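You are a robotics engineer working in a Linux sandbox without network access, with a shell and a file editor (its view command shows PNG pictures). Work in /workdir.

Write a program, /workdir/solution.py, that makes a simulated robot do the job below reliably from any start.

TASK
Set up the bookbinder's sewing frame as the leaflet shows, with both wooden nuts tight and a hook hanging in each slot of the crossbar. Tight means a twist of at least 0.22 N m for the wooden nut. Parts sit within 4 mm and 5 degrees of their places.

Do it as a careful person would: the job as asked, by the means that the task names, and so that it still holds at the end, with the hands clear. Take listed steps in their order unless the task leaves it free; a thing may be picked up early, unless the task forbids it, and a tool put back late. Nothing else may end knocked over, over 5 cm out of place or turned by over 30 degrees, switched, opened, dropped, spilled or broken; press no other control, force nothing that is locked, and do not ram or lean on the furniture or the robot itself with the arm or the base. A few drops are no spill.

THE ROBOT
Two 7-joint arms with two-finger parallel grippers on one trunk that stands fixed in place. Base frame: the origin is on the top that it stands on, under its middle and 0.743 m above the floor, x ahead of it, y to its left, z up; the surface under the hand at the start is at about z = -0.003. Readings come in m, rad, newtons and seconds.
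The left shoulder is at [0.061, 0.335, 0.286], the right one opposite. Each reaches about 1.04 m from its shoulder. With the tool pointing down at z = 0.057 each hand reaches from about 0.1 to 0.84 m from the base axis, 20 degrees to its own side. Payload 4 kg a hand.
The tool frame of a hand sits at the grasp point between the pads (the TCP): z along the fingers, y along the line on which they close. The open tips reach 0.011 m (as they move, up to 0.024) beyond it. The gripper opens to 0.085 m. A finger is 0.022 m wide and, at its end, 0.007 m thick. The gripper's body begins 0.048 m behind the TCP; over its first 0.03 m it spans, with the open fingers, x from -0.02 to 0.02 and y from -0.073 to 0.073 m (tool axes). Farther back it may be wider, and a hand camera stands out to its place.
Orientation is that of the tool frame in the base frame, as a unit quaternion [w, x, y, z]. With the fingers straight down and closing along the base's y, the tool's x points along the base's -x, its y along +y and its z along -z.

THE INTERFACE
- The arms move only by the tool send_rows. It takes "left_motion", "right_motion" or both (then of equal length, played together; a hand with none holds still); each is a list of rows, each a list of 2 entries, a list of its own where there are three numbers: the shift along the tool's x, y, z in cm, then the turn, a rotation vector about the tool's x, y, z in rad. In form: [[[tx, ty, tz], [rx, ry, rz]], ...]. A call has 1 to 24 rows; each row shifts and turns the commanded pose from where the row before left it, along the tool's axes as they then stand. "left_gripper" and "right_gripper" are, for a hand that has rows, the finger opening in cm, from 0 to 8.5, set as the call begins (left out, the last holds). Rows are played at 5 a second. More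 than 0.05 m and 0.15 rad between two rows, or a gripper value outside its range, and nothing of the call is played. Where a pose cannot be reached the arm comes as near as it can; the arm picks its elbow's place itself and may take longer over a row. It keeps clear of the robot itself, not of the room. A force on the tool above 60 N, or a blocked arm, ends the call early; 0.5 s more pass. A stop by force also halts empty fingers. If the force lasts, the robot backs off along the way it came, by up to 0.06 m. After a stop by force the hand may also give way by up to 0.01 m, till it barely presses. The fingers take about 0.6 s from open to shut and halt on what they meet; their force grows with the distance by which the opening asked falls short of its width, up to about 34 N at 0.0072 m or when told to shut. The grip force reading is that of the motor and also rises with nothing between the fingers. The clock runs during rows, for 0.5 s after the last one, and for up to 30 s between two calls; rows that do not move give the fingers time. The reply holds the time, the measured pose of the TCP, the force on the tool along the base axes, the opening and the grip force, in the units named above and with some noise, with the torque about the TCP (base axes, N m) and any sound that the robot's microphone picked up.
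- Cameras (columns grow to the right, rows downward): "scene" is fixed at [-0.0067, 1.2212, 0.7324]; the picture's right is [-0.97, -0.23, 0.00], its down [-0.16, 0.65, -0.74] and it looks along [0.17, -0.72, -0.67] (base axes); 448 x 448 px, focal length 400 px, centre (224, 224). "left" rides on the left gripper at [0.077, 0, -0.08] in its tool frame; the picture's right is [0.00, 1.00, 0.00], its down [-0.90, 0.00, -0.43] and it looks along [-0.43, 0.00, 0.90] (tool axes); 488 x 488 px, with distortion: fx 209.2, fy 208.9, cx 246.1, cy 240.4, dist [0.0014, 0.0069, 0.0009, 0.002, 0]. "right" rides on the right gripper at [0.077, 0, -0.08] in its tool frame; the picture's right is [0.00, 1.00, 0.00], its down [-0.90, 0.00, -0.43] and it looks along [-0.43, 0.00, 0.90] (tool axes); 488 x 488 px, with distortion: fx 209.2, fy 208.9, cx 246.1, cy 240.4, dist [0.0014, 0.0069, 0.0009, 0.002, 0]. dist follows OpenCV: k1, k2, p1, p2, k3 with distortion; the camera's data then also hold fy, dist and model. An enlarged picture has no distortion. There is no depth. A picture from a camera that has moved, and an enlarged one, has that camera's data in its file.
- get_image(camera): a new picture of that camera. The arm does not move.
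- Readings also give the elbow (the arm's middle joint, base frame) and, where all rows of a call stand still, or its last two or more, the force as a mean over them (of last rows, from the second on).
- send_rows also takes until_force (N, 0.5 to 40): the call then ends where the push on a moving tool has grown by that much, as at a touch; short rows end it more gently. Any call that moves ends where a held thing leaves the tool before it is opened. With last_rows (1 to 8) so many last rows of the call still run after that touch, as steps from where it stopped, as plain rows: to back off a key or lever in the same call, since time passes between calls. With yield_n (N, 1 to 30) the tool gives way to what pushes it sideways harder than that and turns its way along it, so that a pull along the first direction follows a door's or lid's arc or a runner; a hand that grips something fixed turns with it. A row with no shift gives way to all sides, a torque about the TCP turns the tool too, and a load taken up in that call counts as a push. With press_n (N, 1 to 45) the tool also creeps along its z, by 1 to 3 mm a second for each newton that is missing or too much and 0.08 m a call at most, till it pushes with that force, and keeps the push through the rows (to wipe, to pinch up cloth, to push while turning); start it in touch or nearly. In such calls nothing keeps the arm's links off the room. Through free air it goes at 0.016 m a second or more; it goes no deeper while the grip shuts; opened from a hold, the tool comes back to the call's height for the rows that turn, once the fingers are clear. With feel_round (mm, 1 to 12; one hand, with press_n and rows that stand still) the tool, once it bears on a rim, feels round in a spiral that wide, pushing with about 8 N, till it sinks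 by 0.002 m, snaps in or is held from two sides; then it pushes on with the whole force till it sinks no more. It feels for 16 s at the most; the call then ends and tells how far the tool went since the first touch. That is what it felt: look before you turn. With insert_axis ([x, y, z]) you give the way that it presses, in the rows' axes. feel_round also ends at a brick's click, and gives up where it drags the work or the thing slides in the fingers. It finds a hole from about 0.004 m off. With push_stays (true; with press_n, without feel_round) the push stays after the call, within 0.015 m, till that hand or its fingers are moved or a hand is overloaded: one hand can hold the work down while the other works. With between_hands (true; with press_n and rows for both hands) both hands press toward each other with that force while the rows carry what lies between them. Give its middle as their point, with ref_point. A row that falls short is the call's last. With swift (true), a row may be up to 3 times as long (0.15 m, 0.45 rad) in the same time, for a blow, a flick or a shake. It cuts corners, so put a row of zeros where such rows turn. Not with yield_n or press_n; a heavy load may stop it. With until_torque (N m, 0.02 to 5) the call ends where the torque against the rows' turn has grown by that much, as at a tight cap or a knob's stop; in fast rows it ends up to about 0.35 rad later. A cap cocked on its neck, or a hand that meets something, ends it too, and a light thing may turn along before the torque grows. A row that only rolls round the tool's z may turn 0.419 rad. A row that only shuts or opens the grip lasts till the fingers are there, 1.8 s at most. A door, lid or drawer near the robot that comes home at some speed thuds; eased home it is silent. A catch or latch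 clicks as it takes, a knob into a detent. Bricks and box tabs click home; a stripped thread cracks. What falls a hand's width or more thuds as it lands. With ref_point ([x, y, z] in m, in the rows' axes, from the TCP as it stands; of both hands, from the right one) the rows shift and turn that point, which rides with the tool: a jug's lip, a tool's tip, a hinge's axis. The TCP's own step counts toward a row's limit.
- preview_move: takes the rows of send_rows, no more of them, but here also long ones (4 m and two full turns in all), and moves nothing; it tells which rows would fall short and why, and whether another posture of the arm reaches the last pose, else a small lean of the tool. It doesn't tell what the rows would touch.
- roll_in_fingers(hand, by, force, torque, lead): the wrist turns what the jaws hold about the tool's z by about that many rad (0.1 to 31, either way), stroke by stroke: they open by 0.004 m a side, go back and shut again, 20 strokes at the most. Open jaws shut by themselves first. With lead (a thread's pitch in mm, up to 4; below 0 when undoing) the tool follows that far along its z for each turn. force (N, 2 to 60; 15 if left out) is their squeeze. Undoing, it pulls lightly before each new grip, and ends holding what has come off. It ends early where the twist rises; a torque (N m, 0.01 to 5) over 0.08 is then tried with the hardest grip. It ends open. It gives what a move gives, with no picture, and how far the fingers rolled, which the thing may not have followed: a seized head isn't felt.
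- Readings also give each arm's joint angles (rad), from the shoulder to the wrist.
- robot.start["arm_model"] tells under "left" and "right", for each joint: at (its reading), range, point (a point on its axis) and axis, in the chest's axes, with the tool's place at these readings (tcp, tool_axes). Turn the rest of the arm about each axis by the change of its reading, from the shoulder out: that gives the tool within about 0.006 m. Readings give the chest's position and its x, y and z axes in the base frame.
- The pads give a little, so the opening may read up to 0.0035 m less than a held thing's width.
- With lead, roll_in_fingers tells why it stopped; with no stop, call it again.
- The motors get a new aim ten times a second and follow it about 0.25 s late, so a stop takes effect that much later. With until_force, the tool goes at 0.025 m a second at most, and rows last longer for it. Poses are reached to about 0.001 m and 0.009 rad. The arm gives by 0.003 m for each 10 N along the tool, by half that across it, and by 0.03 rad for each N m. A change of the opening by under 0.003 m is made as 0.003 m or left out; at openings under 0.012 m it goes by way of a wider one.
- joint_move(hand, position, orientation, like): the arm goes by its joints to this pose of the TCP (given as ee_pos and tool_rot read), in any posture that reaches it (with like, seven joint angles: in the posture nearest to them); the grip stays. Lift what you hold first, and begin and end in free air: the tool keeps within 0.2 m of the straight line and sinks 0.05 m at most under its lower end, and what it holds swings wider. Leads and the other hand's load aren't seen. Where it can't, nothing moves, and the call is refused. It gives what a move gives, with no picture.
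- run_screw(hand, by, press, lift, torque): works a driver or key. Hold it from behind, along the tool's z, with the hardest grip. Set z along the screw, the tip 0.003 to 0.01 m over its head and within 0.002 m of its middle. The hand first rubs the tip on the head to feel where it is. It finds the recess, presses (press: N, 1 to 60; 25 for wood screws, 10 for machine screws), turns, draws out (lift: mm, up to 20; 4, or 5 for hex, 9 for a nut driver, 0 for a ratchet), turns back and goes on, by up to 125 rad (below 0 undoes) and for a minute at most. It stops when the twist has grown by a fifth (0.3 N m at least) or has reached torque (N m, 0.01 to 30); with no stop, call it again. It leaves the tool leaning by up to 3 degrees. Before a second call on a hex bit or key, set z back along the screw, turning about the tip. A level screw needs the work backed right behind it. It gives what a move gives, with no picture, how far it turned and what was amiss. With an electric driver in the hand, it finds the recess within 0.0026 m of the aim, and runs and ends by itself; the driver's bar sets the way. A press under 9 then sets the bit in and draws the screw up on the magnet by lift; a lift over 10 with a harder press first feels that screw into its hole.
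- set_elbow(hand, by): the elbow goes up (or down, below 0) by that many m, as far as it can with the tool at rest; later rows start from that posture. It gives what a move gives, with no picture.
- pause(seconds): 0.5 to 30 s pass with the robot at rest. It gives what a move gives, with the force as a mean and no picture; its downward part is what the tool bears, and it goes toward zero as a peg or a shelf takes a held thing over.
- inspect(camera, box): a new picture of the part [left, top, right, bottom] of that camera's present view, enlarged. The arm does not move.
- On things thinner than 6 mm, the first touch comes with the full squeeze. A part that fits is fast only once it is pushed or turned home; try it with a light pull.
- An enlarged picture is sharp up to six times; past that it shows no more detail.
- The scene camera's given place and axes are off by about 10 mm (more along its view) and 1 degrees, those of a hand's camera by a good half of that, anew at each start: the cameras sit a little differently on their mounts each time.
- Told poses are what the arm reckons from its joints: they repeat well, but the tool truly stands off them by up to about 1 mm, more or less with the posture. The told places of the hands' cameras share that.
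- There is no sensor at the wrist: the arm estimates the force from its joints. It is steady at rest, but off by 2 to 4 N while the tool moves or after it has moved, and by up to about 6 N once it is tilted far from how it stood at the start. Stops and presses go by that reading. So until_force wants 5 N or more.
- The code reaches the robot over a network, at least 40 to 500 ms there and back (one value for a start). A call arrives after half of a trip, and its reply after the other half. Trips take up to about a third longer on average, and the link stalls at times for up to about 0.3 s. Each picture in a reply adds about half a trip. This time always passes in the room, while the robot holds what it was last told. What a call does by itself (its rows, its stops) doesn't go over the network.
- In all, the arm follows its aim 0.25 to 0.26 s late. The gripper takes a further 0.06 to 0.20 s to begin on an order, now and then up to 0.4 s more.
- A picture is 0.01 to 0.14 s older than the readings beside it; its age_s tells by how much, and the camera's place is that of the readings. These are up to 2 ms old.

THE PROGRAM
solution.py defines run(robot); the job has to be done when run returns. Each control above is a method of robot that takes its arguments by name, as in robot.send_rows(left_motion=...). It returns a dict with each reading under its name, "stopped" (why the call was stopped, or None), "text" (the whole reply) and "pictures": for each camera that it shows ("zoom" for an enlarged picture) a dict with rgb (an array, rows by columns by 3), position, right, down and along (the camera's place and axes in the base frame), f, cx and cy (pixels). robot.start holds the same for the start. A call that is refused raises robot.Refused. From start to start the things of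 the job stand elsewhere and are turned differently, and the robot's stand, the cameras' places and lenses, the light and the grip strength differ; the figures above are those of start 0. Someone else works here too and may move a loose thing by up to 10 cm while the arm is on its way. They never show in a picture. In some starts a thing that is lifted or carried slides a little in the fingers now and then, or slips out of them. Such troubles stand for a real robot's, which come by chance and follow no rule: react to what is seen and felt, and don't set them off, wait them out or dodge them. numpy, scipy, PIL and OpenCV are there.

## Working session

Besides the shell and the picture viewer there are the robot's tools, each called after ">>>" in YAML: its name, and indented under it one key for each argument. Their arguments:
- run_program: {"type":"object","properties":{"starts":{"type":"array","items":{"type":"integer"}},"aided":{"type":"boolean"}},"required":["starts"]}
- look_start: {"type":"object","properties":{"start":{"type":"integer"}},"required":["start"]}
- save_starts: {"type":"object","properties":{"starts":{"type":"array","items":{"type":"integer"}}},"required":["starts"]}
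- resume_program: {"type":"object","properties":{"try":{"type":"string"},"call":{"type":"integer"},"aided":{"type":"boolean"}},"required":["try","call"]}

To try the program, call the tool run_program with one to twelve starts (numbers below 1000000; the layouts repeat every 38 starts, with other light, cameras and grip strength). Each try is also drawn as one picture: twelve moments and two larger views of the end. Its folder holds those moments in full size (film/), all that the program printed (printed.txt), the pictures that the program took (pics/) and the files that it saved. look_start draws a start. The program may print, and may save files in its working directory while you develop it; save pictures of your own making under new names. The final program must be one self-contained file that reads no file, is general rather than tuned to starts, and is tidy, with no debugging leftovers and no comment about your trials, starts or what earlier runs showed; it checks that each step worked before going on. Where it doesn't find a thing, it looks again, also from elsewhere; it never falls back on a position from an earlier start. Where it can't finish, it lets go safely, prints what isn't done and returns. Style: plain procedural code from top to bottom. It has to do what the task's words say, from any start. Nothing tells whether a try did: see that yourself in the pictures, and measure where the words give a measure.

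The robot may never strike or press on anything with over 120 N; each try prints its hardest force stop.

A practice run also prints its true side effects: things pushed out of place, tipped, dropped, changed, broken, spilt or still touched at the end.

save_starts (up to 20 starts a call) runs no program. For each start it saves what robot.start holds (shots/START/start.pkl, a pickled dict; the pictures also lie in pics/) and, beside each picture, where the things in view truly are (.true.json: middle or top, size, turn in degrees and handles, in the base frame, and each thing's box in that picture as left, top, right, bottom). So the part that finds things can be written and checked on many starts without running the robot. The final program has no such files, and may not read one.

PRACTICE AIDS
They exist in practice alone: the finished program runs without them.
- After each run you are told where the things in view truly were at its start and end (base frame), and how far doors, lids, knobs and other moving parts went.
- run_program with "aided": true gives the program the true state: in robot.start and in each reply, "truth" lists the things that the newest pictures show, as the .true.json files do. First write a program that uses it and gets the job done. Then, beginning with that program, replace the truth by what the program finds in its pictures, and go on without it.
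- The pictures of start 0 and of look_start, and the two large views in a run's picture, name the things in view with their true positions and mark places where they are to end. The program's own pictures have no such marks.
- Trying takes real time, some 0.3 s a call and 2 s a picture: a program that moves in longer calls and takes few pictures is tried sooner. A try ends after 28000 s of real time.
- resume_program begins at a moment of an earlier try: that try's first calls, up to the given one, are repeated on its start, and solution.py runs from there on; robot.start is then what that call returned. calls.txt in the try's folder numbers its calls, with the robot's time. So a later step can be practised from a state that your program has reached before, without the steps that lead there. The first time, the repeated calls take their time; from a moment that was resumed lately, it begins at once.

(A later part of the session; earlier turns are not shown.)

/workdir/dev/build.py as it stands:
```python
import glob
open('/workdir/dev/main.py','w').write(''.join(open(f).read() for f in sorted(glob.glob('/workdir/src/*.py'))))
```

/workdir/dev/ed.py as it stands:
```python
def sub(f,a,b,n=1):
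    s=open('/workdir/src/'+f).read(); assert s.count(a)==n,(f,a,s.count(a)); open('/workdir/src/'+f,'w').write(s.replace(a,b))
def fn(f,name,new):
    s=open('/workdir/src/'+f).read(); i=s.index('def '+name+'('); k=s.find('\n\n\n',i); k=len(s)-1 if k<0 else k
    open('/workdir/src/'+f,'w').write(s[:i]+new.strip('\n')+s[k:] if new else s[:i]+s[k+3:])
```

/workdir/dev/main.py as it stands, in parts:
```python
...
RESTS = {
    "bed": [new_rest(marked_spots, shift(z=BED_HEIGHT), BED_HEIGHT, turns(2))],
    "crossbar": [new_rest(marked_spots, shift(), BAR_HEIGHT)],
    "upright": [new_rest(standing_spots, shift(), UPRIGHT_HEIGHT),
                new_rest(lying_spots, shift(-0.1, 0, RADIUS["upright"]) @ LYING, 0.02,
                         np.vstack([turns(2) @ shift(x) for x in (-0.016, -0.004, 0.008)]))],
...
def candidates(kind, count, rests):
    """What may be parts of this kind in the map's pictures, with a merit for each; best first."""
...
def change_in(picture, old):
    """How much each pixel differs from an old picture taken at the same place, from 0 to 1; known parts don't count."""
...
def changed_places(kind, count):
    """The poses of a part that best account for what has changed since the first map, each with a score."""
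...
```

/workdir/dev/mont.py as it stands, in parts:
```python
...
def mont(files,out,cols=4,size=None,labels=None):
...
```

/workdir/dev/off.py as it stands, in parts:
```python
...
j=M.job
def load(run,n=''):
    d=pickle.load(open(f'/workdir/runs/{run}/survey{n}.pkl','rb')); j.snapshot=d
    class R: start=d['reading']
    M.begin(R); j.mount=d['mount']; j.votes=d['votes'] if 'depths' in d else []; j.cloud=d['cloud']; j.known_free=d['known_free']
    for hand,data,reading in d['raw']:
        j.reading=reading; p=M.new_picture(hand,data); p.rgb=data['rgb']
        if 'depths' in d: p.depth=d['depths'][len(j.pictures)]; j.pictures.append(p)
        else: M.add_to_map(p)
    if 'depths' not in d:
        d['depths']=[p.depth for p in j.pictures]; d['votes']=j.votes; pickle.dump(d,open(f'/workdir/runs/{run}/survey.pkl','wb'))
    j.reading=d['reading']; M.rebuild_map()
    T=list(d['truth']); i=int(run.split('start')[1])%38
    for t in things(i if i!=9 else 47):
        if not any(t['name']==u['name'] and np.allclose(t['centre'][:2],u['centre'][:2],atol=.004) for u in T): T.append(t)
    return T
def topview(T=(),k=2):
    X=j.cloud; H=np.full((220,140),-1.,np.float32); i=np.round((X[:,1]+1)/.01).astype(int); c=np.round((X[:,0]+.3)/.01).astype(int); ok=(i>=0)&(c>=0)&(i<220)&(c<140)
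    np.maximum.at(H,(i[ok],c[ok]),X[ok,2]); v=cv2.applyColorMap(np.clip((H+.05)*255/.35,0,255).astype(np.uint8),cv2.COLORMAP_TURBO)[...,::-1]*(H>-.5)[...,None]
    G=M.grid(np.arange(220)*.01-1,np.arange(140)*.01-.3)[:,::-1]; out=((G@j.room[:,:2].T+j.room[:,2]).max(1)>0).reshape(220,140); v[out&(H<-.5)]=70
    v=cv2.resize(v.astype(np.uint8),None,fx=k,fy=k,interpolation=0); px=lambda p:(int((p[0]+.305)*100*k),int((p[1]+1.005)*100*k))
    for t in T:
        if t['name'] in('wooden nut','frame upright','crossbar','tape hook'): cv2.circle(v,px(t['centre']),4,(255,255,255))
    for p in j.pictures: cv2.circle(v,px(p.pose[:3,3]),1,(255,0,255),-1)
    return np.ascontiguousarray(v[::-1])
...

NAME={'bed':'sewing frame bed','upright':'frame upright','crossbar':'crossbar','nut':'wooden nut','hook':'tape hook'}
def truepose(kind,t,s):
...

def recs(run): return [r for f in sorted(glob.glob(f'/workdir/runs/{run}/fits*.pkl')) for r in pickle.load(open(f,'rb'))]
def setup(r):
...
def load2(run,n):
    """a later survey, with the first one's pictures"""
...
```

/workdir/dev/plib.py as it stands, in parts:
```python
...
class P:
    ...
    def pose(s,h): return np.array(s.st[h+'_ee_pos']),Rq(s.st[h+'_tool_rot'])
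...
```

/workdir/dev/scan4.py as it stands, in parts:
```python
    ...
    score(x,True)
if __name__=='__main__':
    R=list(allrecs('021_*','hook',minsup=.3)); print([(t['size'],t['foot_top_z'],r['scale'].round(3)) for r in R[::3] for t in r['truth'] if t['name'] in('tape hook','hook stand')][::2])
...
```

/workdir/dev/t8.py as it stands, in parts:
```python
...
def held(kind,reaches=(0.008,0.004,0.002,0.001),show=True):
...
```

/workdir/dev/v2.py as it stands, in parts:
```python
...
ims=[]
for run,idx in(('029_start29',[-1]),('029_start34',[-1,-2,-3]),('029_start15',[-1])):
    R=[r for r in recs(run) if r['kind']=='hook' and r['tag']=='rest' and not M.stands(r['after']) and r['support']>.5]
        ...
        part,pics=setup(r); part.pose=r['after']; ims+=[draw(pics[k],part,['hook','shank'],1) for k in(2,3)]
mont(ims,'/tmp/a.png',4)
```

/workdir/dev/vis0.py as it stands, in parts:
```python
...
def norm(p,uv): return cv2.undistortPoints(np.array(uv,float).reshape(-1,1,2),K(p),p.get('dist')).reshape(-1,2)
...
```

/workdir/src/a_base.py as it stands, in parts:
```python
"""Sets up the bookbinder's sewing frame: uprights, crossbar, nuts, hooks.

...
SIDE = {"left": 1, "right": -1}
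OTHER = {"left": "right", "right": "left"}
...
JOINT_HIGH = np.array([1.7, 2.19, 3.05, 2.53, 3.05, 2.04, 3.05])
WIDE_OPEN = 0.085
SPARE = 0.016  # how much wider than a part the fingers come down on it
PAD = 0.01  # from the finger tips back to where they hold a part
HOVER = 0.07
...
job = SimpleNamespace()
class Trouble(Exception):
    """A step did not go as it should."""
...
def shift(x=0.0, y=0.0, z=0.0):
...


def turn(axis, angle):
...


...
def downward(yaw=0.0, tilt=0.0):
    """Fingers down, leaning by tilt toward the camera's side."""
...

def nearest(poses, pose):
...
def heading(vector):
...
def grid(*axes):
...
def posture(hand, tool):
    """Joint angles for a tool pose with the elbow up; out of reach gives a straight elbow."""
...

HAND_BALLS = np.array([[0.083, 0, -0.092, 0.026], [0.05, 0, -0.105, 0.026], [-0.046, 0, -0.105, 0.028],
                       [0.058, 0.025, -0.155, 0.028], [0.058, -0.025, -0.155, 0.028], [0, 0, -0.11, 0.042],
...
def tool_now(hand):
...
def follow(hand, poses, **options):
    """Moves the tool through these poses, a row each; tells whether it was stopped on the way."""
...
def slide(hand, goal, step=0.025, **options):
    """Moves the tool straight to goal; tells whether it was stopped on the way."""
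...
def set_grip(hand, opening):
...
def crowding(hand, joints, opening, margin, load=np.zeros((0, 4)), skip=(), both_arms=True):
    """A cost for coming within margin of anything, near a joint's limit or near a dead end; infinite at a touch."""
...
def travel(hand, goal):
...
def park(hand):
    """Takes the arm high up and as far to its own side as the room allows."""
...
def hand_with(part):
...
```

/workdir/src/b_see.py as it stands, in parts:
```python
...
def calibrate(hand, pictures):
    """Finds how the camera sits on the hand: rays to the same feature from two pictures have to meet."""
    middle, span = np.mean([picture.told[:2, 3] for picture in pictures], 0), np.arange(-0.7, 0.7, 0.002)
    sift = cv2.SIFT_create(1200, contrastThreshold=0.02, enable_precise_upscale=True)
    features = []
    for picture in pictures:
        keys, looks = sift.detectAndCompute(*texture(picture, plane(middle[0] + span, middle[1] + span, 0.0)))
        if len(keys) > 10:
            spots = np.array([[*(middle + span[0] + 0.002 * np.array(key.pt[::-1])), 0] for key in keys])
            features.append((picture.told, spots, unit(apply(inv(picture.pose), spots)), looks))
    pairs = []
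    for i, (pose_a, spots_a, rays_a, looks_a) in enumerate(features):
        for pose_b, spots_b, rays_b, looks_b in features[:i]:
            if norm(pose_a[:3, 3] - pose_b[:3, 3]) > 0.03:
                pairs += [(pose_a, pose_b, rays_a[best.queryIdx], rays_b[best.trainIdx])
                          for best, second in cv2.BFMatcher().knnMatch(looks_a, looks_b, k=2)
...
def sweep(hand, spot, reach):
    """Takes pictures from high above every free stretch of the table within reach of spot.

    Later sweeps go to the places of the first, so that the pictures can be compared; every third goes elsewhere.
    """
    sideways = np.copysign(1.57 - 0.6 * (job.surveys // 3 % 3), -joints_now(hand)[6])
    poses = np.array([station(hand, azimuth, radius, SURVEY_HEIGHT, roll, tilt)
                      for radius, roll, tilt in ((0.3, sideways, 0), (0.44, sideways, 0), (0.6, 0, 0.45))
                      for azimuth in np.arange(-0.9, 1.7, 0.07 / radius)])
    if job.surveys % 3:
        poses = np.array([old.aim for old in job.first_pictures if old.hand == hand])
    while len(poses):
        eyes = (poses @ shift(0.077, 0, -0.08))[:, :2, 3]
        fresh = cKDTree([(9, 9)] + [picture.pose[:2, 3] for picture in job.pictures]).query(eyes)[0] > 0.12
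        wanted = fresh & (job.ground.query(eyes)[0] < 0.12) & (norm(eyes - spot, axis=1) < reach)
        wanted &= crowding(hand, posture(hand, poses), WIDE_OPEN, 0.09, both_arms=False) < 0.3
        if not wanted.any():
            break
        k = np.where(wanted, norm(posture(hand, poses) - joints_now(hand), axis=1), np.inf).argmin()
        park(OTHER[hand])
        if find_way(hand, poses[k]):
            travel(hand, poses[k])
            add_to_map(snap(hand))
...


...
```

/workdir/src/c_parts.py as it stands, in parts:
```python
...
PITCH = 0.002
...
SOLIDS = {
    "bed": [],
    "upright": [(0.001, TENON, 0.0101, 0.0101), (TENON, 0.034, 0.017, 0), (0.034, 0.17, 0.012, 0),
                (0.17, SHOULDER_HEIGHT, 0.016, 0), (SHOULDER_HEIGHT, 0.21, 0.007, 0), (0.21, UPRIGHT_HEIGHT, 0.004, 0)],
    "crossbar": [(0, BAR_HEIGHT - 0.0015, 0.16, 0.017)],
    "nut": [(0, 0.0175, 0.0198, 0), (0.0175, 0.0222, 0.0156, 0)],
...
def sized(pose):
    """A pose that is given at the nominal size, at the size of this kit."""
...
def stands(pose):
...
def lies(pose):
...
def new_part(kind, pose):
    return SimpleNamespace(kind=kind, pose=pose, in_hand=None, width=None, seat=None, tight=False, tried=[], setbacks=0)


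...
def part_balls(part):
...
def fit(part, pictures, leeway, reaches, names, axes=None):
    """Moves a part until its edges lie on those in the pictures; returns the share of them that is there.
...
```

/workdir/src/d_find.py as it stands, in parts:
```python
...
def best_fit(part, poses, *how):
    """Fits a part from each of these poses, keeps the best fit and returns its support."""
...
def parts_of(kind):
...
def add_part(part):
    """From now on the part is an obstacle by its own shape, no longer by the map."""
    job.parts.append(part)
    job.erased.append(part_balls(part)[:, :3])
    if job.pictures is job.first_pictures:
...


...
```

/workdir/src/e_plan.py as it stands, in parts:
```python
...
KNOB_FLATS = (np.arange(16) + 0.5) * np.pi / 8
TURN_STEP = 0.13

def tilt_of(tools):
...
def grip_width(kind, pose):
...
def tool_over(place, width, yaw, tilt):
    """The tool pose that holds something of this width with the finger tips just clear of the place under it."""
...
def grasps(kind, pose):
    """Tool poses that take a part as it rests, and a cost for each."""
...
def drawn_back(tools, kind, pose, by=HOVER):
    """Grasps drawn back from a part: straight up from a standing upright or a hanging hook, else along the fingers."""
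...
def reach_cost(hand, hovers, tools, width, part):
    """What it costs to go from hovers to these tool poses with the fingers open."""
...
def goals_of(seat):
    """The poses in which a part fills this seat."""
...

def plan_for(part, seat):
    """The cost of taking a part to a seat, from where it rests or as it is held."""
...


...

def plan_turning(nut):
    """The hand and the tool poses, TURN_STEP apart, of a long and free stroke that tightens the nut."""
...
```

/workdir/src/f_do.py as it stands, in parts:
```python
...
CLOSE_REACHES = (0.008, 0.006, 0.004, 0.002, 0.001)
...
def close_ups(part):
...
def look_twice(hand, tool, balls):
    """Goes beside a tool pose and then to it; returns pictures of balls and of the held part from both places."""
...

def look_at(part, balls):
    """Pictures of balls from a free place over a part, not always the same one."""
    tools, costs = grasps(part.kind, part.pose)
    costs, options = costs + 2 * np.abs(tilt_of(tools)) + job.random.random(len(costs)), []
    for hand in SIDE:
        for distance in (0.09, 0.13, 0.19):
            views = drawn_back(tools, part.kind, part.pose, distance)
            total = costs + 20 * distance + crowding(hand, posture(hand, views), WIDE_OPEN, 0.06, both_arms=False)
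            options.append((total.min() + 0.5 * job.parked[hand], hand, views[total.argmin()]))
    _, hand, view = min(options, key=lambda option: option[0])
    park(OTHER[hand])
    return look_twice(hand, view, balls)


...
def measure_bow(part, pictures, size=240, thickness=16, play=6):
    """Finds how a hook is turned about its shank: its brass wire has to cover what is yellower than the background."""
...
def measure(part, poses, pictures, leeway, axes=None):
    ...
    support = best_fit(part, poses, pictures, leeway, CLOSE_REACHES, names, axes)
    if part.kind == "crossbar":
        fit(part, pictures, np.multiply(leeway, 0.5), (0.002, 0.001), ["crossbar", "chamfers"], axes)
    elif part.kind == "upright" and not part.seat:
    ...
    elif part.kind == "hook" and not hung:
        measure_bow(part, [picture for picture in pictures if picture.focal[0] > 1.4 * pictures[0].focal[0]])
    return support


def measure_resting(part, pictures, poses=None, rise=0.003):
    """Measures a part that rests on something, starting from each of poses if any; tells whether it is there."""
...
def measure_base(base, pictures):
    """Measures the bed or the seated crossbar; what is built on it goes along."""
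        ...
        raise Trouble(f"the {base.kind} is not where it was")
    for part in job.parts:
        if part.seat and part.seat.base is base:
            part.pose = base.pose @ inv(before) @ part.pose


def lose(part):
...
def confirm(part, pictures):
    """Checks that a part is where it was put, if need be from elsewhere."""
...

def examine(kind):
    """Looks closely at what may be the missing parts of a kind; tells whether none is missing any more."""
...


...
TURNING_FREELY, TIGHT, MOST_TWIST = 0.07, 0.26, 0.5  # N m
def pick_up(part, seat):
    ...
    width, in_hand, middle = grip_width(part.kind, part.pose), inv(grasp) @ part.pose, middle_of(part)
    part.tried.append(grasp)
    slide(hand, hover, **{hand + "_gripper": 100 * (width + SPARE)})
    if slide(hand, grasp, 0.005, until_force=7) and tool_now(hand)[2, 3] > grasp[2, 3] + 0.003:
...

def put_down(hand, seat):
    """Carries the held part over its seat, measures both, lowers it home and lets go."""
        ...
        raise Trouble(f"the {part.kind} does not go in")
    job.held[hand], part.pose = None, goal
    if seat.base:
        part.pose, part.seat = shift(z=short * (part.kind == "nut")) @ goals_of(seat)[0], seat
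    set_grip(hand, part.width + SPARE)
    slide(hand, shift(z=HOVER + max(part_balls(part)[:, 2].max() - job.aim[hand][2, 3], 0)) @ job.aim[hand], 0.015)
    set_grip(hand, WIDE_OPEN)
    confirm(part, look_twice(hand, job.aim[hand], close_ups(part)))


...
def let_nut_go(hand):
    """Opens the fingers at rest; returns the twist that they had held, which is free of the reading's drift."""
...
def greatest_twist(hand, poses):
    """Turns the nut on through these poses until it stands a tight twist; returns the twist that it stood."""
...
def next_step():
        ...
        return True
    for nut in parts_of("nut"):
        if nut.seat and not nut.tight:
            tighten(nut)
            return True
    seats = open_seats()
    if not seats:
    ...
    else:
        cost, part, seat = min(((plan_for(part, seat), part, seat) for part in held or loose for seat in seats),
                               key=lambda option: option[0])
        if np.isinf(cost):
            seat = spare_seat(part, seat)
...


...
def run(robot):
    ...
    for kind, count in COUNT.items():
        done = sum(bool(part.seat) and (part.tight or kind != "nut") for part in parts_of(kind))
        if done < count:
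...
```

```bash
cd /workdir; ls runs/029_start4 | grep -v -E "^fits|^state"; ls runs/029_start4/film | head -30; ls runs/029_start4/pics | tail -4; cd dev; cat > fin.py <<'E'
"""fin.py pattern: where the parts truly are at the end of aided runs, in the bed's frame"""
import sys,glob,pickle,numpy as np
np.set_printoptions(precision=1,suppress=True,linewidth=200,legacy='1.25')
def report(T):
    U=[]
    for t in T:
        if not any(t['name']==u['name'] and np.allclose(t['centre'],u['centre'],atol=.004) for u in U): U.append(t)
    b=[t for t in U if t['name']=='sewing frame bed']
    if not b: return 'no bed'
    b=b[0]; s=b['size'][0]/.34; a=np.radians(b['yaw']); R=np.array([[np.cos(a),np.sin(a),0],[-np.sin(a),np.cos(a),0],[0,0,1]]); out=[]
    for n,xs,z,sym in(('frame upright',(-.135,.135),.0975,90),('crossbar',(0,),.178,180),('wooden nut',(-.135,.135),.2005,1e-9),('tape hook',(-.063,0,.063),.1687,360)):
        for t in U:
            if t['name']==n:
                c=R@(np.array(t['centre'])-b['centre']); e=min((c-np.array([x,-.049,z])*s*[1,-1,1] for x in xs),key=np.linalg.norm)
                out.append('%s%s y%.1f t%s'%(n.split()[-1][0],e*1000,(t['yaw']-b['yaw']+sym/2)%sym-sym/2,t['tilt']))
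    return ' '.join(' '.join(out).split())
if __name__=='__main__':
    for d in sorted(glob.glob('/workdir/runs/'+sys.argv[1])):
        f=sorted(glob.glob(d+'/fits*.pkl'))
        if f: T=pickle.load(open(f[-1],'rb'))[-1]['truth']; print(d.split('/')[-1],report(T))
    print(T[0])
E
python fin.py '029_start[14]*' ; python fin.py '026_start[34]*'
```

```text
calls.txt
film
film.png
log.txt
pics
printed.txt
solution.py
survey.pkl
survey1.pkl
00_0s.png
01_32s.png
02_72s.png
03_165s.png
04_257s.png
05_356s.png
06_499s.png
07_690s.png
08_905s.png
09_1117s.png
10_1308s.png
11_1495s.png
788_left.json
788_left.png
791_left.json
791_left.png
029_start13 u[ 87.1 -411. -96.8] y-1.0 t90 u[-0.6 0.2 -0.8] y0.0 t0 c[ -20.7 -262.8 -181.9] y27.0 t0 n[ 72.5 -330.8 -202. ] y-0.0 t0 n[ 97.6 -623.6 -202. ] y-0.0 t0 h[ -15.4 154.1 -127.7] y107.0 t0 h[ 30.4 205.4 -127.7] y107.0 t0 h[ 15.3 256.6 -127.7] y107.0 t0
029_start15 u[ 0.7 1.6 -0.2] y-1.0 t0 u[ 0.2 0.6 -0.2] y-1.0 t0 c[ 0.9 1.1 -1.1] y0.0 t0 n[ 0.7 1.6 -1.4] y-0.0 t0 n[ 0.2 0.6 -1.4] y-0.0 t0 h[ 0.9 0.3 -1.1] y-1.0 t0 h[ 0.9 0.1 -1.1] y-1.0 t0 h[ 17.2 -41.4 -156.1] y-91.0 t82
029_start18 u[-0.5 0.9 -1.2] y0.0 t0 u[-0.3 2.1 -1.2] y0.0 t0 c[-0.6 0.5 -1.5] y1.0 t0 n[ 20.9 -240.1 -192.5] y-0.0 t0 n[-0.3 2.1 -1.5] y0.0 t0 h[ 172.7 -269.7 -120.8] y-10.0 t0 h[ 224. -278.4 -120.8] y-10.0 t0 h[ 274.4 -287. -120.8] y-10.0 t0
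029_start19 u[-0.7 1.8 -0.1] y0.0 t0 u[-0.4 0.4 -0.1] y0.0 t0 c[-0.9 2.1 -1.1] y0.0 t0 n[-0.4 0.4 -0.3] y-0.0 t0 n[-0.7 1.8 -0.3] y0.0 t0 h[ 0.2 2.2 -1.3] y-1.0 t0 h[-1.2 0.9 -1.3] y-1.0 t0 h[ 0. 2. -1.3] y-1.0 t0
029_start4 u[-0.6 1. -0.7] y-1.0 t0 u[-1.1 1.9 -0.7] y0.0 t0 c[ 0.3 0.5 -1.1] y0.0 t0 n[-0.6 1. -1.2] y-0.0 t0 n[-1.1 1.9 -1.2] y-0.0 t0 h[ 1. -0.2 -2.1] y1.0 t0 h[ 2.1 0.3 -2.1] y0.0 t0 h[-0.9 1.4 -2.1] y-1.0 t0
{'name': 'sewing frame bed', 'centre': [0.451, 0.342, 0.015], 'size': [0.365, 0.204, 0.036], 'yaw': 133.0, 'tilt': 0, 'foot_top_z': [-0.004, 0.033]}
026_start31 u[ 0.4 1.2 -0. ] y-1.0 t0 u[ 0.9 0.8 -0. ] y0.0 t0 c[ 0.6 1. -0.4] y0.0 t0 n[ 0.4 1.2 -0.2] y0.0 t0 n[ 0.9 0.8 -0.2] y-0.0 t0 h[-0.2 0. -0.8] y0.0 t0 h[ 1.4 1. -0.8] y-1.0 t0 h[-1.2 2.2 -0.8] y-1.0 t0
026_start32 u[ 0.2 -0.4 -0.8] y0.0 t0 u[-0.5 2.2 -0.8] y-1.0 t0 c[-0.2 -0.1 -0.9] y-1.0 t0 n[ 0.2 -0.4 -1. ] y-0.0 t0 n[-0.5 2.2 -1. ] y0.0 t0 h[ 0.7 -0.1 -1.7] y-2.0 t0 h[-0.1 0.9 -1.7] y-1.0 t0 h[-1. -0.2 -1.7] y-1.0 t0
026_start33 u[-0.4 0.9 -1.2] y0.0 t0 u[-0.2 -0.1 -1.2] y0.0 t0 c[ 55.6 209.3 -180.8] y-8.0 t0 n[ -12.1 142.4 -200.8] y-0.0 t0 h[-102.4 -246.3 -126.7] y-81.0 t0 h[ -94.1 -300.2 -126.7] y-81.0 t0 h[ -85.7 -353.2 -126.7] y-81.0 t0
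026_start34 u[-201.5 106.8 -8.6] y-8.0 t0 u[-0.4 0.7 -0.6] y0.0 t0 c[-211.8 -26.9 -179.8] y-86.0 t0 n[ 39.9 -284.3 -198.6] y-0.0 t0 n[-101.4 -234.5 -198.6] y-0.0 t0 h[ 229.3 -17.3 -125.7] y-11.0 t0 h[ 281.5 -28.1 -125.7] y-11.0 t0 h[ 333.7 -37.5 -125.7] y-11.0 t0
026_start37 u[-0.1 1.4 -0.8] y0.0 t0 u[-0.5 2.2 -0.8] y-1.0 t0 c[-1.3 1.6 -1.5] y0.0 t0 n[-0.1 1.4 -1.5] y0.0 t0 n[-0.5 2.2 -1.5] y-0.0 t0 h[-1.3 2.4 -1.6] y-1.0 t0 h[-0.3 0.9 -1.6] y0.0 t0 h[-0.3 1.8 -1.6] y-1.0 t0
026_start4 u[-0.6 1. -0.7] y-1.0 t0 u[-0.3 1.3 -0.7] y-1.0 t0 c[-0.5 1.2 -1.1] y0.0 t0 n[-0.3 1.3 -1.2] y-0.0 t0 n[-0.6 1. -1.2] y-0.0 t0 h[-0.4 -0.3 -2.1] y1.0 t0 h[-0.7 0.2 -2.1] y1.0 t0 h[-3. 0.6 -2.1] y-1.0 t0
{'name': 'sewing frame bed', 'centre': [0.451, 0.342, 0.015], 'size': [0.365, 0.204, 0.036], 'yaw': 133.0, 'tilt': 0, 'foot_top_z': [-0.004, 0.033]}
```

```bash
cd /workdir/dev; python - <<'E'
from ed import *
# parts
sub('c_parts.py','''seat=None, tight=False, tried=[], setbacks=0)''','''seat=None, done=False, fallen=False, tried=[], setbacks=0)''')
sub('d_find.py','''    job.parts.append(part)
''','''    part.fallen = not stands(part.pose)
    job.parts.append(part)
''')
sub('e_plan.py','TURN_STEP = 0.13','TURN_STEP = np.pi / 24')
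fn('e_plan.py','plan_turning','''
def plan_turning(part):
    """The hand and the tool poses, TURN_STEP apart, of a long and free clockwise stroke from flat to flat of a part."""
    width, options = grip_width(part.kind, part.pose), []
    place = np.r_[part.pose[:2, 3], goals_of(part.seat)[0, 2, 3]]
    yaws = heading(part.pose[:3, 0]) + KNOB_FLATS[0] - TURN_STEP * np.arange(92)
    for hand in SIDE:
        for tilt in np.arange(-4, 5) * 0.15:
            tools = tool_over(place, width, yaws, tilt + 0 * yaws)
            jumps = np.abs(np.diff(posture(hand, tools), axis=0)).max(-1) > 0.4
            costs = np.where(jumps, np.inf, reach_cost(hand, shift(z=HOVER) @ tools[:-1], tools[:-1], width, part))
            for count in (40, 31, 25, 16, 7):
                worst = np.lib.stride_tricks.sliding_window_view(costs, count)[::3].max(1)
                options.append((worst.min() + 10 * abs(tilt) + 60 / count, hand, tools[3 * worst.argmin():][:count]))
    cost, hand, stroke = min(options, key=lambda option: option[0])
    if np.isinf(cost):
        raise Trouble(f"no hand can turn the {part.kind}")
    return hand, stroke
''')
sub('e_plan.py','''def plan_for(part, seat):''','''def seat_for(part, seat):
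    """A fallen hook is gripped from the side; it is hung either way round, and turned afterwards."""
    return SimpleNamespace(**{**vars(seat), "symmetry": 2}) if part.kind == "hook" and part.fallen else seat


def plan_for(part, seat):''')

sub('f_do.py','''def look_at(part, balls):
    """Pictures of balls from a free place over a part, not always the same one."""
    tools, costs = grasps(part.kind, part.pose)
    costs, options = costs + 2 * np.abs(tilt_of(tools)) + job.random.random(len(costs)), []
    for hand in SIDE:
        for distance in (0.09, 0.13, 0.19):
            views = drawn_back(tools, part.kind, part.pose, distance)
            total = costs + 20 * distance + crowding(hand, posture(hand, views), WIDE_OPEN, 0.06, both_arms=False)
            options.append((total.min() + 0.5 * job.parked[hand], hand, views[total.argmin()]))
    _, hand, view = min(options, key=lambda option: option[0])
    park(OTHER[hand])
    return look_twice(hand, view, balls)
''','''def look_from(views, costs, balls):
    """Pictures of balls from one of the cheapest of these tool poses, not always the same; none if none is free."""
    costs, options = costs + job.random.random(len(views)), []
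    for hand in SIDE:
        total = costs + crowding(hand, posture(hand, views), WIDE_OPEN, 0.06, both_arms=False)
        options.append((total.min() + 0.5 * job.parked[hand], hand, views[total.argmin()]))
    cost, hand, view = min(options, key=lambda option: option[0])
    if np.isinf(cost):
        return []
    park(OTHER[hand])
    return look_twice(hand, view, balls)


def look_at(part, balls):
    """Pictures of balls from over a part."""
    tools, costs = grasps(part.kind, part.pose)
    distances = np.array([[0.09], [0.13], [0.19]])
    views = drawn_back(tools, part.kind, part.pose, distances).reshape(-1, 4, 4)
    return look_from(views, (costs + 2 * np.abs(tilt_of(tools)) + 20 * distances).ravel(), balls)


def look_at_bow(hook):
    """Pictures of a hanging hook from so low that its bow shows under the crossbar."""
    yaws, tilts, distances = grid((np.arange(4) + 0.5) * np.pi / 2, [-0.3, -0.5, -0.7], [0.17, 0.2]).T
    eyes = hook.pose @ turn("z", yaws) @ shift(-distances, 0, 0.18 * distances)
    return look_from(eyes @ downward(0, tilts) @ inv(CAMERA), 10 * distances, close_ups(hook))
''')
sub('a_base.py','''WIDE_OPEN = 0.085
''','''WIDE_OPEN = 0.085
''')
sub('a_base.py','''HAND_BALLS = np''','''CAMERA = shift(0.077, 0, -0.08)
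HAND_BALLS = np''')
sub('b_see.py','poses @ shift(0.077, 0, -0.08)','poses @ CAMERA')
sub('f_do.py','''    for picture in pictures:
        eye = picture.pose[:3, 3]
''','''    for picture in [picture for picture in pictures if picture.focal[0] > 1.4 * pictures[0].focal[0]]:
        eye = picture.pose[:3, 3]
''')
sub('f_do.py','measure_bow(part, [picture for picture in pictures if picture.focal[0] > 1.4 * pictures[0].focal[0]])','measure_bow(part, pictures)')
sub('f_do.py','''    if part.kind == "crossbar":
        fit(part, pictures, np.multiply''','''    if part.kind == "hook" and lies(part.pose) and not hand_with(part):  # its bow may have passed for its knob
        swapped = part.pose @ sized(shift(z=-0.037)) @ turn("x", np.pi)
        support = best_fit(part, [part.pose, swapped], pictures, leeway, CLOSE_REACHES, names)
    if part.kind == "crossbar":
        fit(part, pictures, np.multiply''')
sub('f_do.py','''    part.tried.append(grasp)
''','''    if abs(in_hand[1, 2]) > 0.7:
        width = SOLIDS[part.kind][-1][1] * job.scale
    part.tried.append(grasp)
''')
sub('f_do.py','''    job.held[hand], part.pose = None, goal
    if seat.base:
        part.pose, part.seat = shift(z=short * (part.kind == "nut")) @ goals_of(seat)[0], seat
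    set_grip(hand, part.width + SPARE)
    slide(hand, shift(z=HOVER + max(part_balls(part)[:, 2].max() - job.aim[hand][2, 3], 0)) @ job.aim[hand], 0.015)
    set_grip(hand, WIDE_OPEN)
    confirm(part, look_twice(hand, job.aim[hand], close_ups(part)))
''','''    part.pose = goals_of(seat)[0] if part.kind == "crossbar" else shift(z=short * (part.kind == "nut")) @ goal
    job.held[hand], part.seat, part.setbacks = None, seat if seat.base else None, 0
    part.fallen |= not stands(goal)
    let_go(hand, part)
    part.done = bool(part.seat) and part.kind not in FINISH
''')
sub('f_do.py','''def put_down(hand, seat):''','''def let_go(hand, part):
    """Opens the fingers, lifts them off the part and checks where it stays."""
    set_grip(hand, part.width + SPARE)
    slide(hand, shift(z=HOVER + max(part_balls(part)[:, 2].max() - job.aim[hand][2, 3], 0)) @ job.aim[hand], 0.015)
    set_grip(hand, WIDE_OPEN)
    check_from(hand, job.aim[hand], part)


def put_down(hand, seat):''')
sub('f_do.py','''def examine(kind):''','''def check_from(hand, tool, part):
    """Confirms a part from this tool pose; a hook is measured together with its slot."""
    base = part.seat.base if part.seat and part.kind == "hook" else None
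    pictures = look_twice(hand, tool, np.vstack([close_ups(each) for each in (part, base) if each]))
    if base:
        measure_base(base, pictures)
    confirm(part, pictures)


def examine(kind):''')
fn('f_do.py','tighten','''
def reach_for(part, clockwise=True):
    """Brings open fingers round a seated part; returns the hand and the tool poses of a stroke that turns it."""
    (hand, stroke), before = plan_turning(part), part.pose
    stroke = stroke if clockwise else stroke[::-1]
    park(OTHER[hand])
    check_from(hand, shift(z=HOVER) @ stroke[0], part)
    stroke = shift(*(part.pose - before)[:2, 3]) @ stroke
    park(OTHER[hand])
    travel(hand, shift(z=HOVER) @ stroke[0])
    set_grip(hand, part.width + SPARE)
    if slide(hand, stroke[0], 0.005, until_force=7) and tool_now(hand)[2, 3] > stroke[0, 2, 3] + 0.003:
        raise Trouble(f"the fingers met something on their way to the {part.kind}")
    return hand, stroke


def tighten(nut):
    """Turns a nut down stroke by stroke; once it no longer turns freely, its twist is tried."""
    hand, stroke = reach_for(nut)
    sinking = shift(z=-np.arange(len(stroke)) * TURN_STEP * PITCH / (2 * np.pi)) @ stroke
    nudges = nut.pose @ turn("z", -0.07 * np.arange(1, 12)) @ inv(nut.pose) @ stroke[0]
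    stops = 0
    for _ in range(int(50 / TURN_STEP / len(stroke)) + 3):
        set_grip(hand, 0)
        stops = stops + 1 if follow(hand, sinking[nearest(stroke, job.aim[hand]) + 1:], until_torque=MOST_TWIST) else 0
        resists = let_nut_go(hand) > TURNING_FREELY or stops > 0
        follow(hand, stroke[:nearest(stroke, job.aim[hand]) + 1:2][::-1], swift=True)
        tight = resists and (greatest_twist(hand, nudges) > TIGHT or stops > 2)
        if tight:
            break
    nut.pose = goals_of(nut.seat)[0]
    let_go(hand, nut)
    nut.done = tight and nut.pose[2, 3] < goals_of(nut.seat)[0, 2, 3] + 0.004
    if not nut.done:
        raise Trouble("the nut does not come tight")


def set_true(hook):
    """Turns and slides a hanging hook to the middle of its slot, unless it is there."""
    if hook.fallen:
        pictures = look_at_bow(hook)
        measure_resting(hook, pictures)
        measure_bow(hook, pictures)
    offset = inv(goals_of(hook.seat)[0]) @ hook.pose
    angle, hook.setbacks = heading(offset[:3, 0]), hook.setbacks + 1
    hook.done = max(abs(offset[0, 3]) / 0.0005, abs(angle) / 0.015) < 2 + hook.setbacks
    if hook.done:
        return
    hand, stroke = reach_for(hook, clockwise=angle > 0)
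    set_grip(hand, 0)
    angles = np.minimum(TURN_STEP * np.arange(len(stroke)), abs(angle)) * -np.sign(angle)
    poses = shift(*(goals_of(hook.seat)[0] - hook.pose)[:2, 3]) @ hook.pose @ turn("z", angles)
    if follow(hand, shift(z=0.002) @ poses @ inv(hook.pose) @ stroke[0], until_force=12):
        set_grip(hand, hook.width + SPARE)
        raise Trouble("the hook sticks in its slot")
    slide(hand, shift(z=-0.002) @ job.aim[hand])
    hook.pose = poses[-1]
    let_go(hand, hook)


FINISH = {"nut": tighten, "hook": set_true}
''')
sub('f_do.py','''    for nut in parts_of("nut"):
        if nut.seat and not nut.tight:
            tighten(nut)
            return True
''','''    for part in job.parts:
        if part.seat and not part.done:
            FINISH[part.kind](part)
            return True
''')
sub('f_do.py','''        cost, part, seat = min(((plan_for(part, seat), part, seat) for part in held or loose for seat in seats),
                               key=lambda option: option[0])
''','''        in_a_seat = [part for part in loose for seat in seats if norm((goals_of(seat)[0] - part.pose)[:3, 3]) < 0.03]
        moves = [(part, seat_for(part, seat)) for part in held or in_a_seat or loose for seat in seats]
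        cost, part, seat = min(((plan_for(*move), *move) for move in moves), key=lambda option: option[0])
''')
sub('f_do.py','sum(bool(part.seat) and (part.tight or kind != "nut") for part','sum(part.done for part')
E
grep -n "tight\b" ../src/*.py | head
```

```text
../src/f_do.py:322:    """Turns the nut on through these poses until it stands a tight twist; returns the twist that it stood."""
../src/f_do.py:362:        tight = resists and (greatest_twist(hand, nudges) > TIGHT or stops > 2)
../src/f_do.py:363:        if tight:
../src/f_do.py:367:    nut.done = tight and nut.pose[2, 3] < goals_of(nut.seat)[0, 2, 3] + 0.004
../src/f_do.py:369:        raise Trouble("the nut does not come tight")
```

```bash
cd /workdir/dev; python - <<'E'
from ed import *
sub('f_do.py','''    part.fallen |= not stands(goal)
    let_go(hand, part)
    part.done = bool(part.seat) and part.kind not in FINISH
''','''    part.fallen, part.done = part.fallen or lies(goal), bool(part.seat) and part.kind not in FINISH
    let_go(hand, part)
''')
E
cat > p10.py <<'E'
from off import *
from numpy.linalg import norm,inv
ims=[]
for n in(3,4):
    T=load2('029_start34',n); print([t['centre'] for t in T if t['name']=='tape hook'],len(j.pictures),[p.kind for p in j.parts])
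    pairs=[(p,o) for p in j.pictures for o in j.first_pictures if norm(o.pose-p.pose)<.04]; print([p.pose[:2,3].round(2).tolist() for p,o in pairs])
    print([(p[:3,3].round(3).tolist(),round(s,2)) for p,s in M.changed_places('hook',4)])
    print([(p.pose[:3,3].round(3).tolist(),round(m,2)) for m,p in M.candidates('hook',12,M.RESTS['hook'])[:6]])
    pairs.sort(key=lambda a:norm(a[0].pose[:2,3]-[.3,.02]))
    for p,o in pairs[:2]: ims+=[p.rgb,np.dstack([np.uint8(255*M.change_in(p,o))]*3)]
mont(ims,'/tmp/a.png',4)
E
python p10.py
```

```text
[[0.332, 0.107, 0.051], [0.589, 0.347, 0.176], [0.301, 0.023, 0.003]] 11 ['crossbar', 'upright', 'upright', 'hook', 'hook', 'nut', 'nut']
[]
[]
[([0.333, 0.106, 0.07], 1.09), ([0.957, 0.432, 0.07], 0.78), ([0.987, 0.394, 0.071], 0.77), ([1.039, 0.389, 0.07], 0.73), ([1.006, 0.358, 0.069], 0.69), ([0.229, -0.341, 0.069], 0.62)]
[[0.332, 0.107, 0.051], [0.589, 0.347, 0.176], [0.301, 0.023, 0.003]] 17 ['crossbar', 'upright', 'upright', 'hook', 'hook', 'nut', 'nut']
[[0.36, -0.42], [0.51, -0.29], [0.41, -0.1], [0.43, 0.08], [0.64, -0.06], [0.29, 0.01], [0.35, 0.58], [0.47, 0.61], [0.53, 0.76], [0.62, 0.64], [0.67, 0.5], [0.69, 0.35], [0.68, 0.21], [0.64, 0.07], [0.42, 0.46], [0.36, 0.27], [0.51, 0.28]]
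[([0.28, 0.004, -0.001], 0.53), ([0.318, 0.038, -0.001], 0.4), ([0.718, 0.631, -0.001], 0.33), ([0.305, 0.012, 0.024], 0.33)]
[([0.332, 0.106, 0.07], 1.12), ([-0.113, -0.384, 0.072], 0.93), ([-0.078, -0.408, 0.071], 0.73), ([0.143, -0.122, 0.069], 0.6), ([0.174, -0.091, 0.068], 0.57), ([0.135, -0.068, 0.069], 0.57)]
```

View /tmp/a.png

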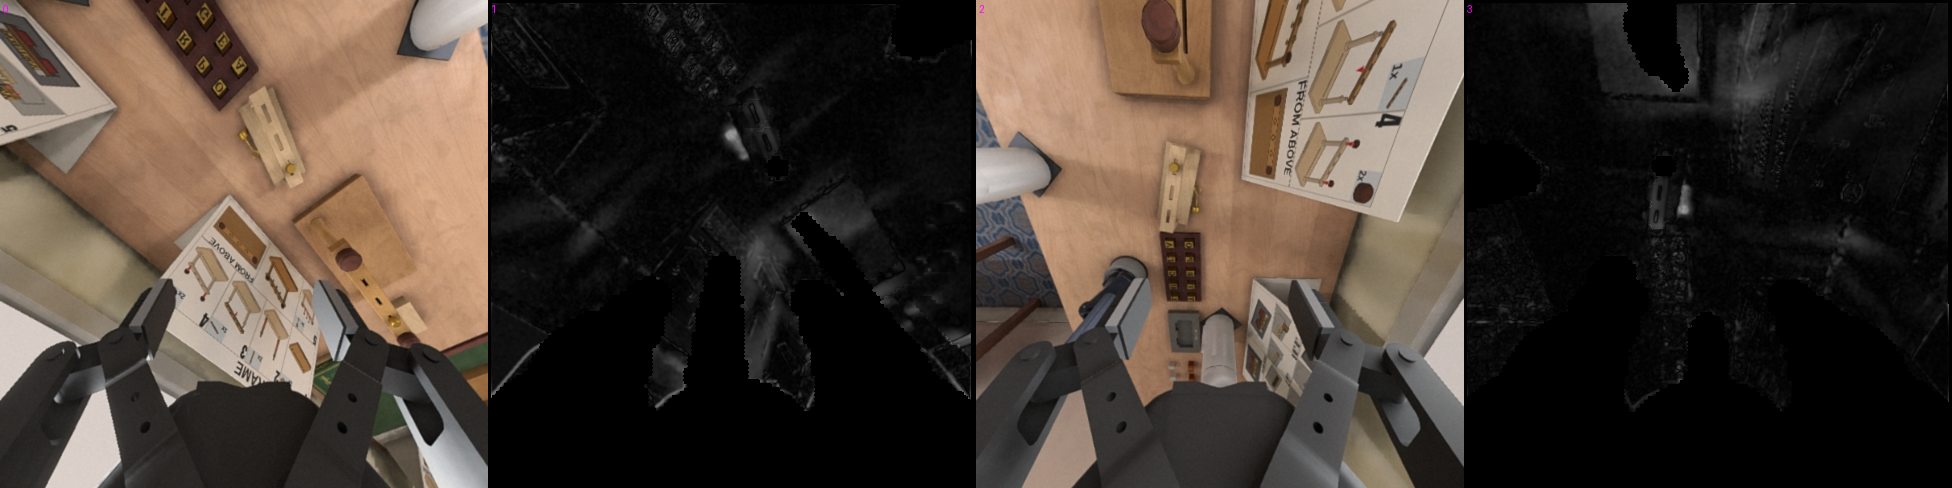

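```bash
cd /workdir/dev; python - <<'E'
import glob,re,numpy as np
D={}
for f in sorted(glob.glob('/workdir/runs/02[4-9]*/log.txt')):
    prev=''
    for l in open(f):
        m=re.search(r'rest (\w+) sup ([\d.]+).* at \[([^]]*)\] err \[([^]]*)\] yaw (\S+) tilt ([\d.]+)/(\d+)',l)
        if m:
            e=np.linalg.norm(np.array(m[4].split(),float))
            if e>6: D.setdefault((m[1],'false'),[]).append(float(m[2]))
            elif 'look_at' in prev: D.setdefault((m[1],'true'),[]).append(float(m[2]))
        if ' > ' in l or m: prev=l
for k,v in sorted(D.items()): print(k,sorted(v))
E
grep -h "not where it was\|not between" ../runs/02*/log.txt | awk '{print $3,$5,$8}' | sort | uniq -c
```

```text
('crossbar', 'false') [0.03, 0.05]
('crossbar', 'true') [0.9, 0.94]
('hook', 'false') [0.0, 0.17, 0.21, 0.28, 0.87]
('hook', 'true') [0.61, 0.84, 0.87, 0.96]
('nut', 'true') [0.66, 0.68, 0.68, 0.69, 0.8, 0.82, 0.83, 0.84, 0.95]
('upright', 'false') [0.32, 0.41, 0.41, 0.89]
('upright', 'true') [0.82, 0.84, 0.85]
      2 pick_up crossbar between
      2 pick_up crossbar where
      2 pick_up hook between
      9 pick_up hook where
      1 pick_up nut between
      2 pick_up nut where
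      3 pick_up upright where
     20 put_down crossbar where
      5 the is it
```

```bash
cd /workdir; grep -c "put_down the crossbar is not where\|the .* is not where it" runs/02*/log.txt | grep -v ":0"; grep -h -B3 -m1 "put_down the crossbar is not where" runs/02[5-9]*/log.txt | cut -c1-170; grep "rest upright sup 0.89" runs/02[4-9]*/log.txt | awk '{print}' | grep -E "err \[ *-?[0-9]{2}|err \[[^]]* -?[0-9]{2}\." | cut -c1-200; grep -B2 -A1 "rest hook sup 0.61" runs/02[4-9]*/log.txt | cut -c1-200; grep "pick_up the hook is not where" runs/02*/log.txt | cut -c1-100
```

```text
runs/020_start0/log.txt:3
runs/020_start1/log.txt:2
runs/020_start2/log.txt:4
runs/020_start3/log.txt:3
runs/020_start5/log.txt:4
runs/020_start6/log.txt:4
runs/021_start0/log.txt:3
runs/021_start11/log.txt:2
runs/021_start8/log.txt:3
runs/022_start15/log.txt:1
runs/024_start18/log.txt:6
runs/024_start19/log.txt:4
runs/026_start13/log.txt:1
runs/029_start4/log.txt:1
runs/024_start9/log.txt: 287.8 rest upright sup 0.89 moved [-0.   0.3 -1.2] at [484. 432. 108.] err [-169.9 -169.2    5.3] yaw -33.7 tilt 0.0/0
runs/029_start15/log.txt-1481.0 rest hook sup 0.00 moved [0. 0. 0.] at [ 400. -104.   11.] err [ 22.7   1.4 -27.2] yaw -11.0 tilt 0.0/82
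runs/029_start15/log.txt-1481.0 > look_at hook 
runs/029_start15/log.txt:1501.8 rest hook sup 0.61 moved [5.5 3.1 4.6] at [ 379. -104.   36.] err [ 2.3  1.2 -2. ] yaw 0.1 tilt 89.2/82
runs/029_start15/log.txt-1501.8 > spare_seat hook hook
runs/021_start0/log.txt: 793.5 !! pick_up the hook is not where it was
runs/021_start0/log.txt: 828.6 !! pick_up the hook is not where it was
runs/021_start0/log.txt: 886.3 !! pick_up the hook is not where it was
runs/021_start11/log.txt: 742.6 !! pick_up the hook is not where it was
runs/021_start11/log.txt: 795.3 !! pick_up the hook is not where it was
runs/021_start8/log.txt: 844.3 !! pick_up the hook is not where it was
runs/021_start8/log.txt: 915.5 !! pick_up the hook is not where it was
runs/021_start8/log.txt: 975.6 !! pick_up the hook is not where it was
runs/024_start18/log.txt:1137.5 !! pick_up the hook is not where it was
```

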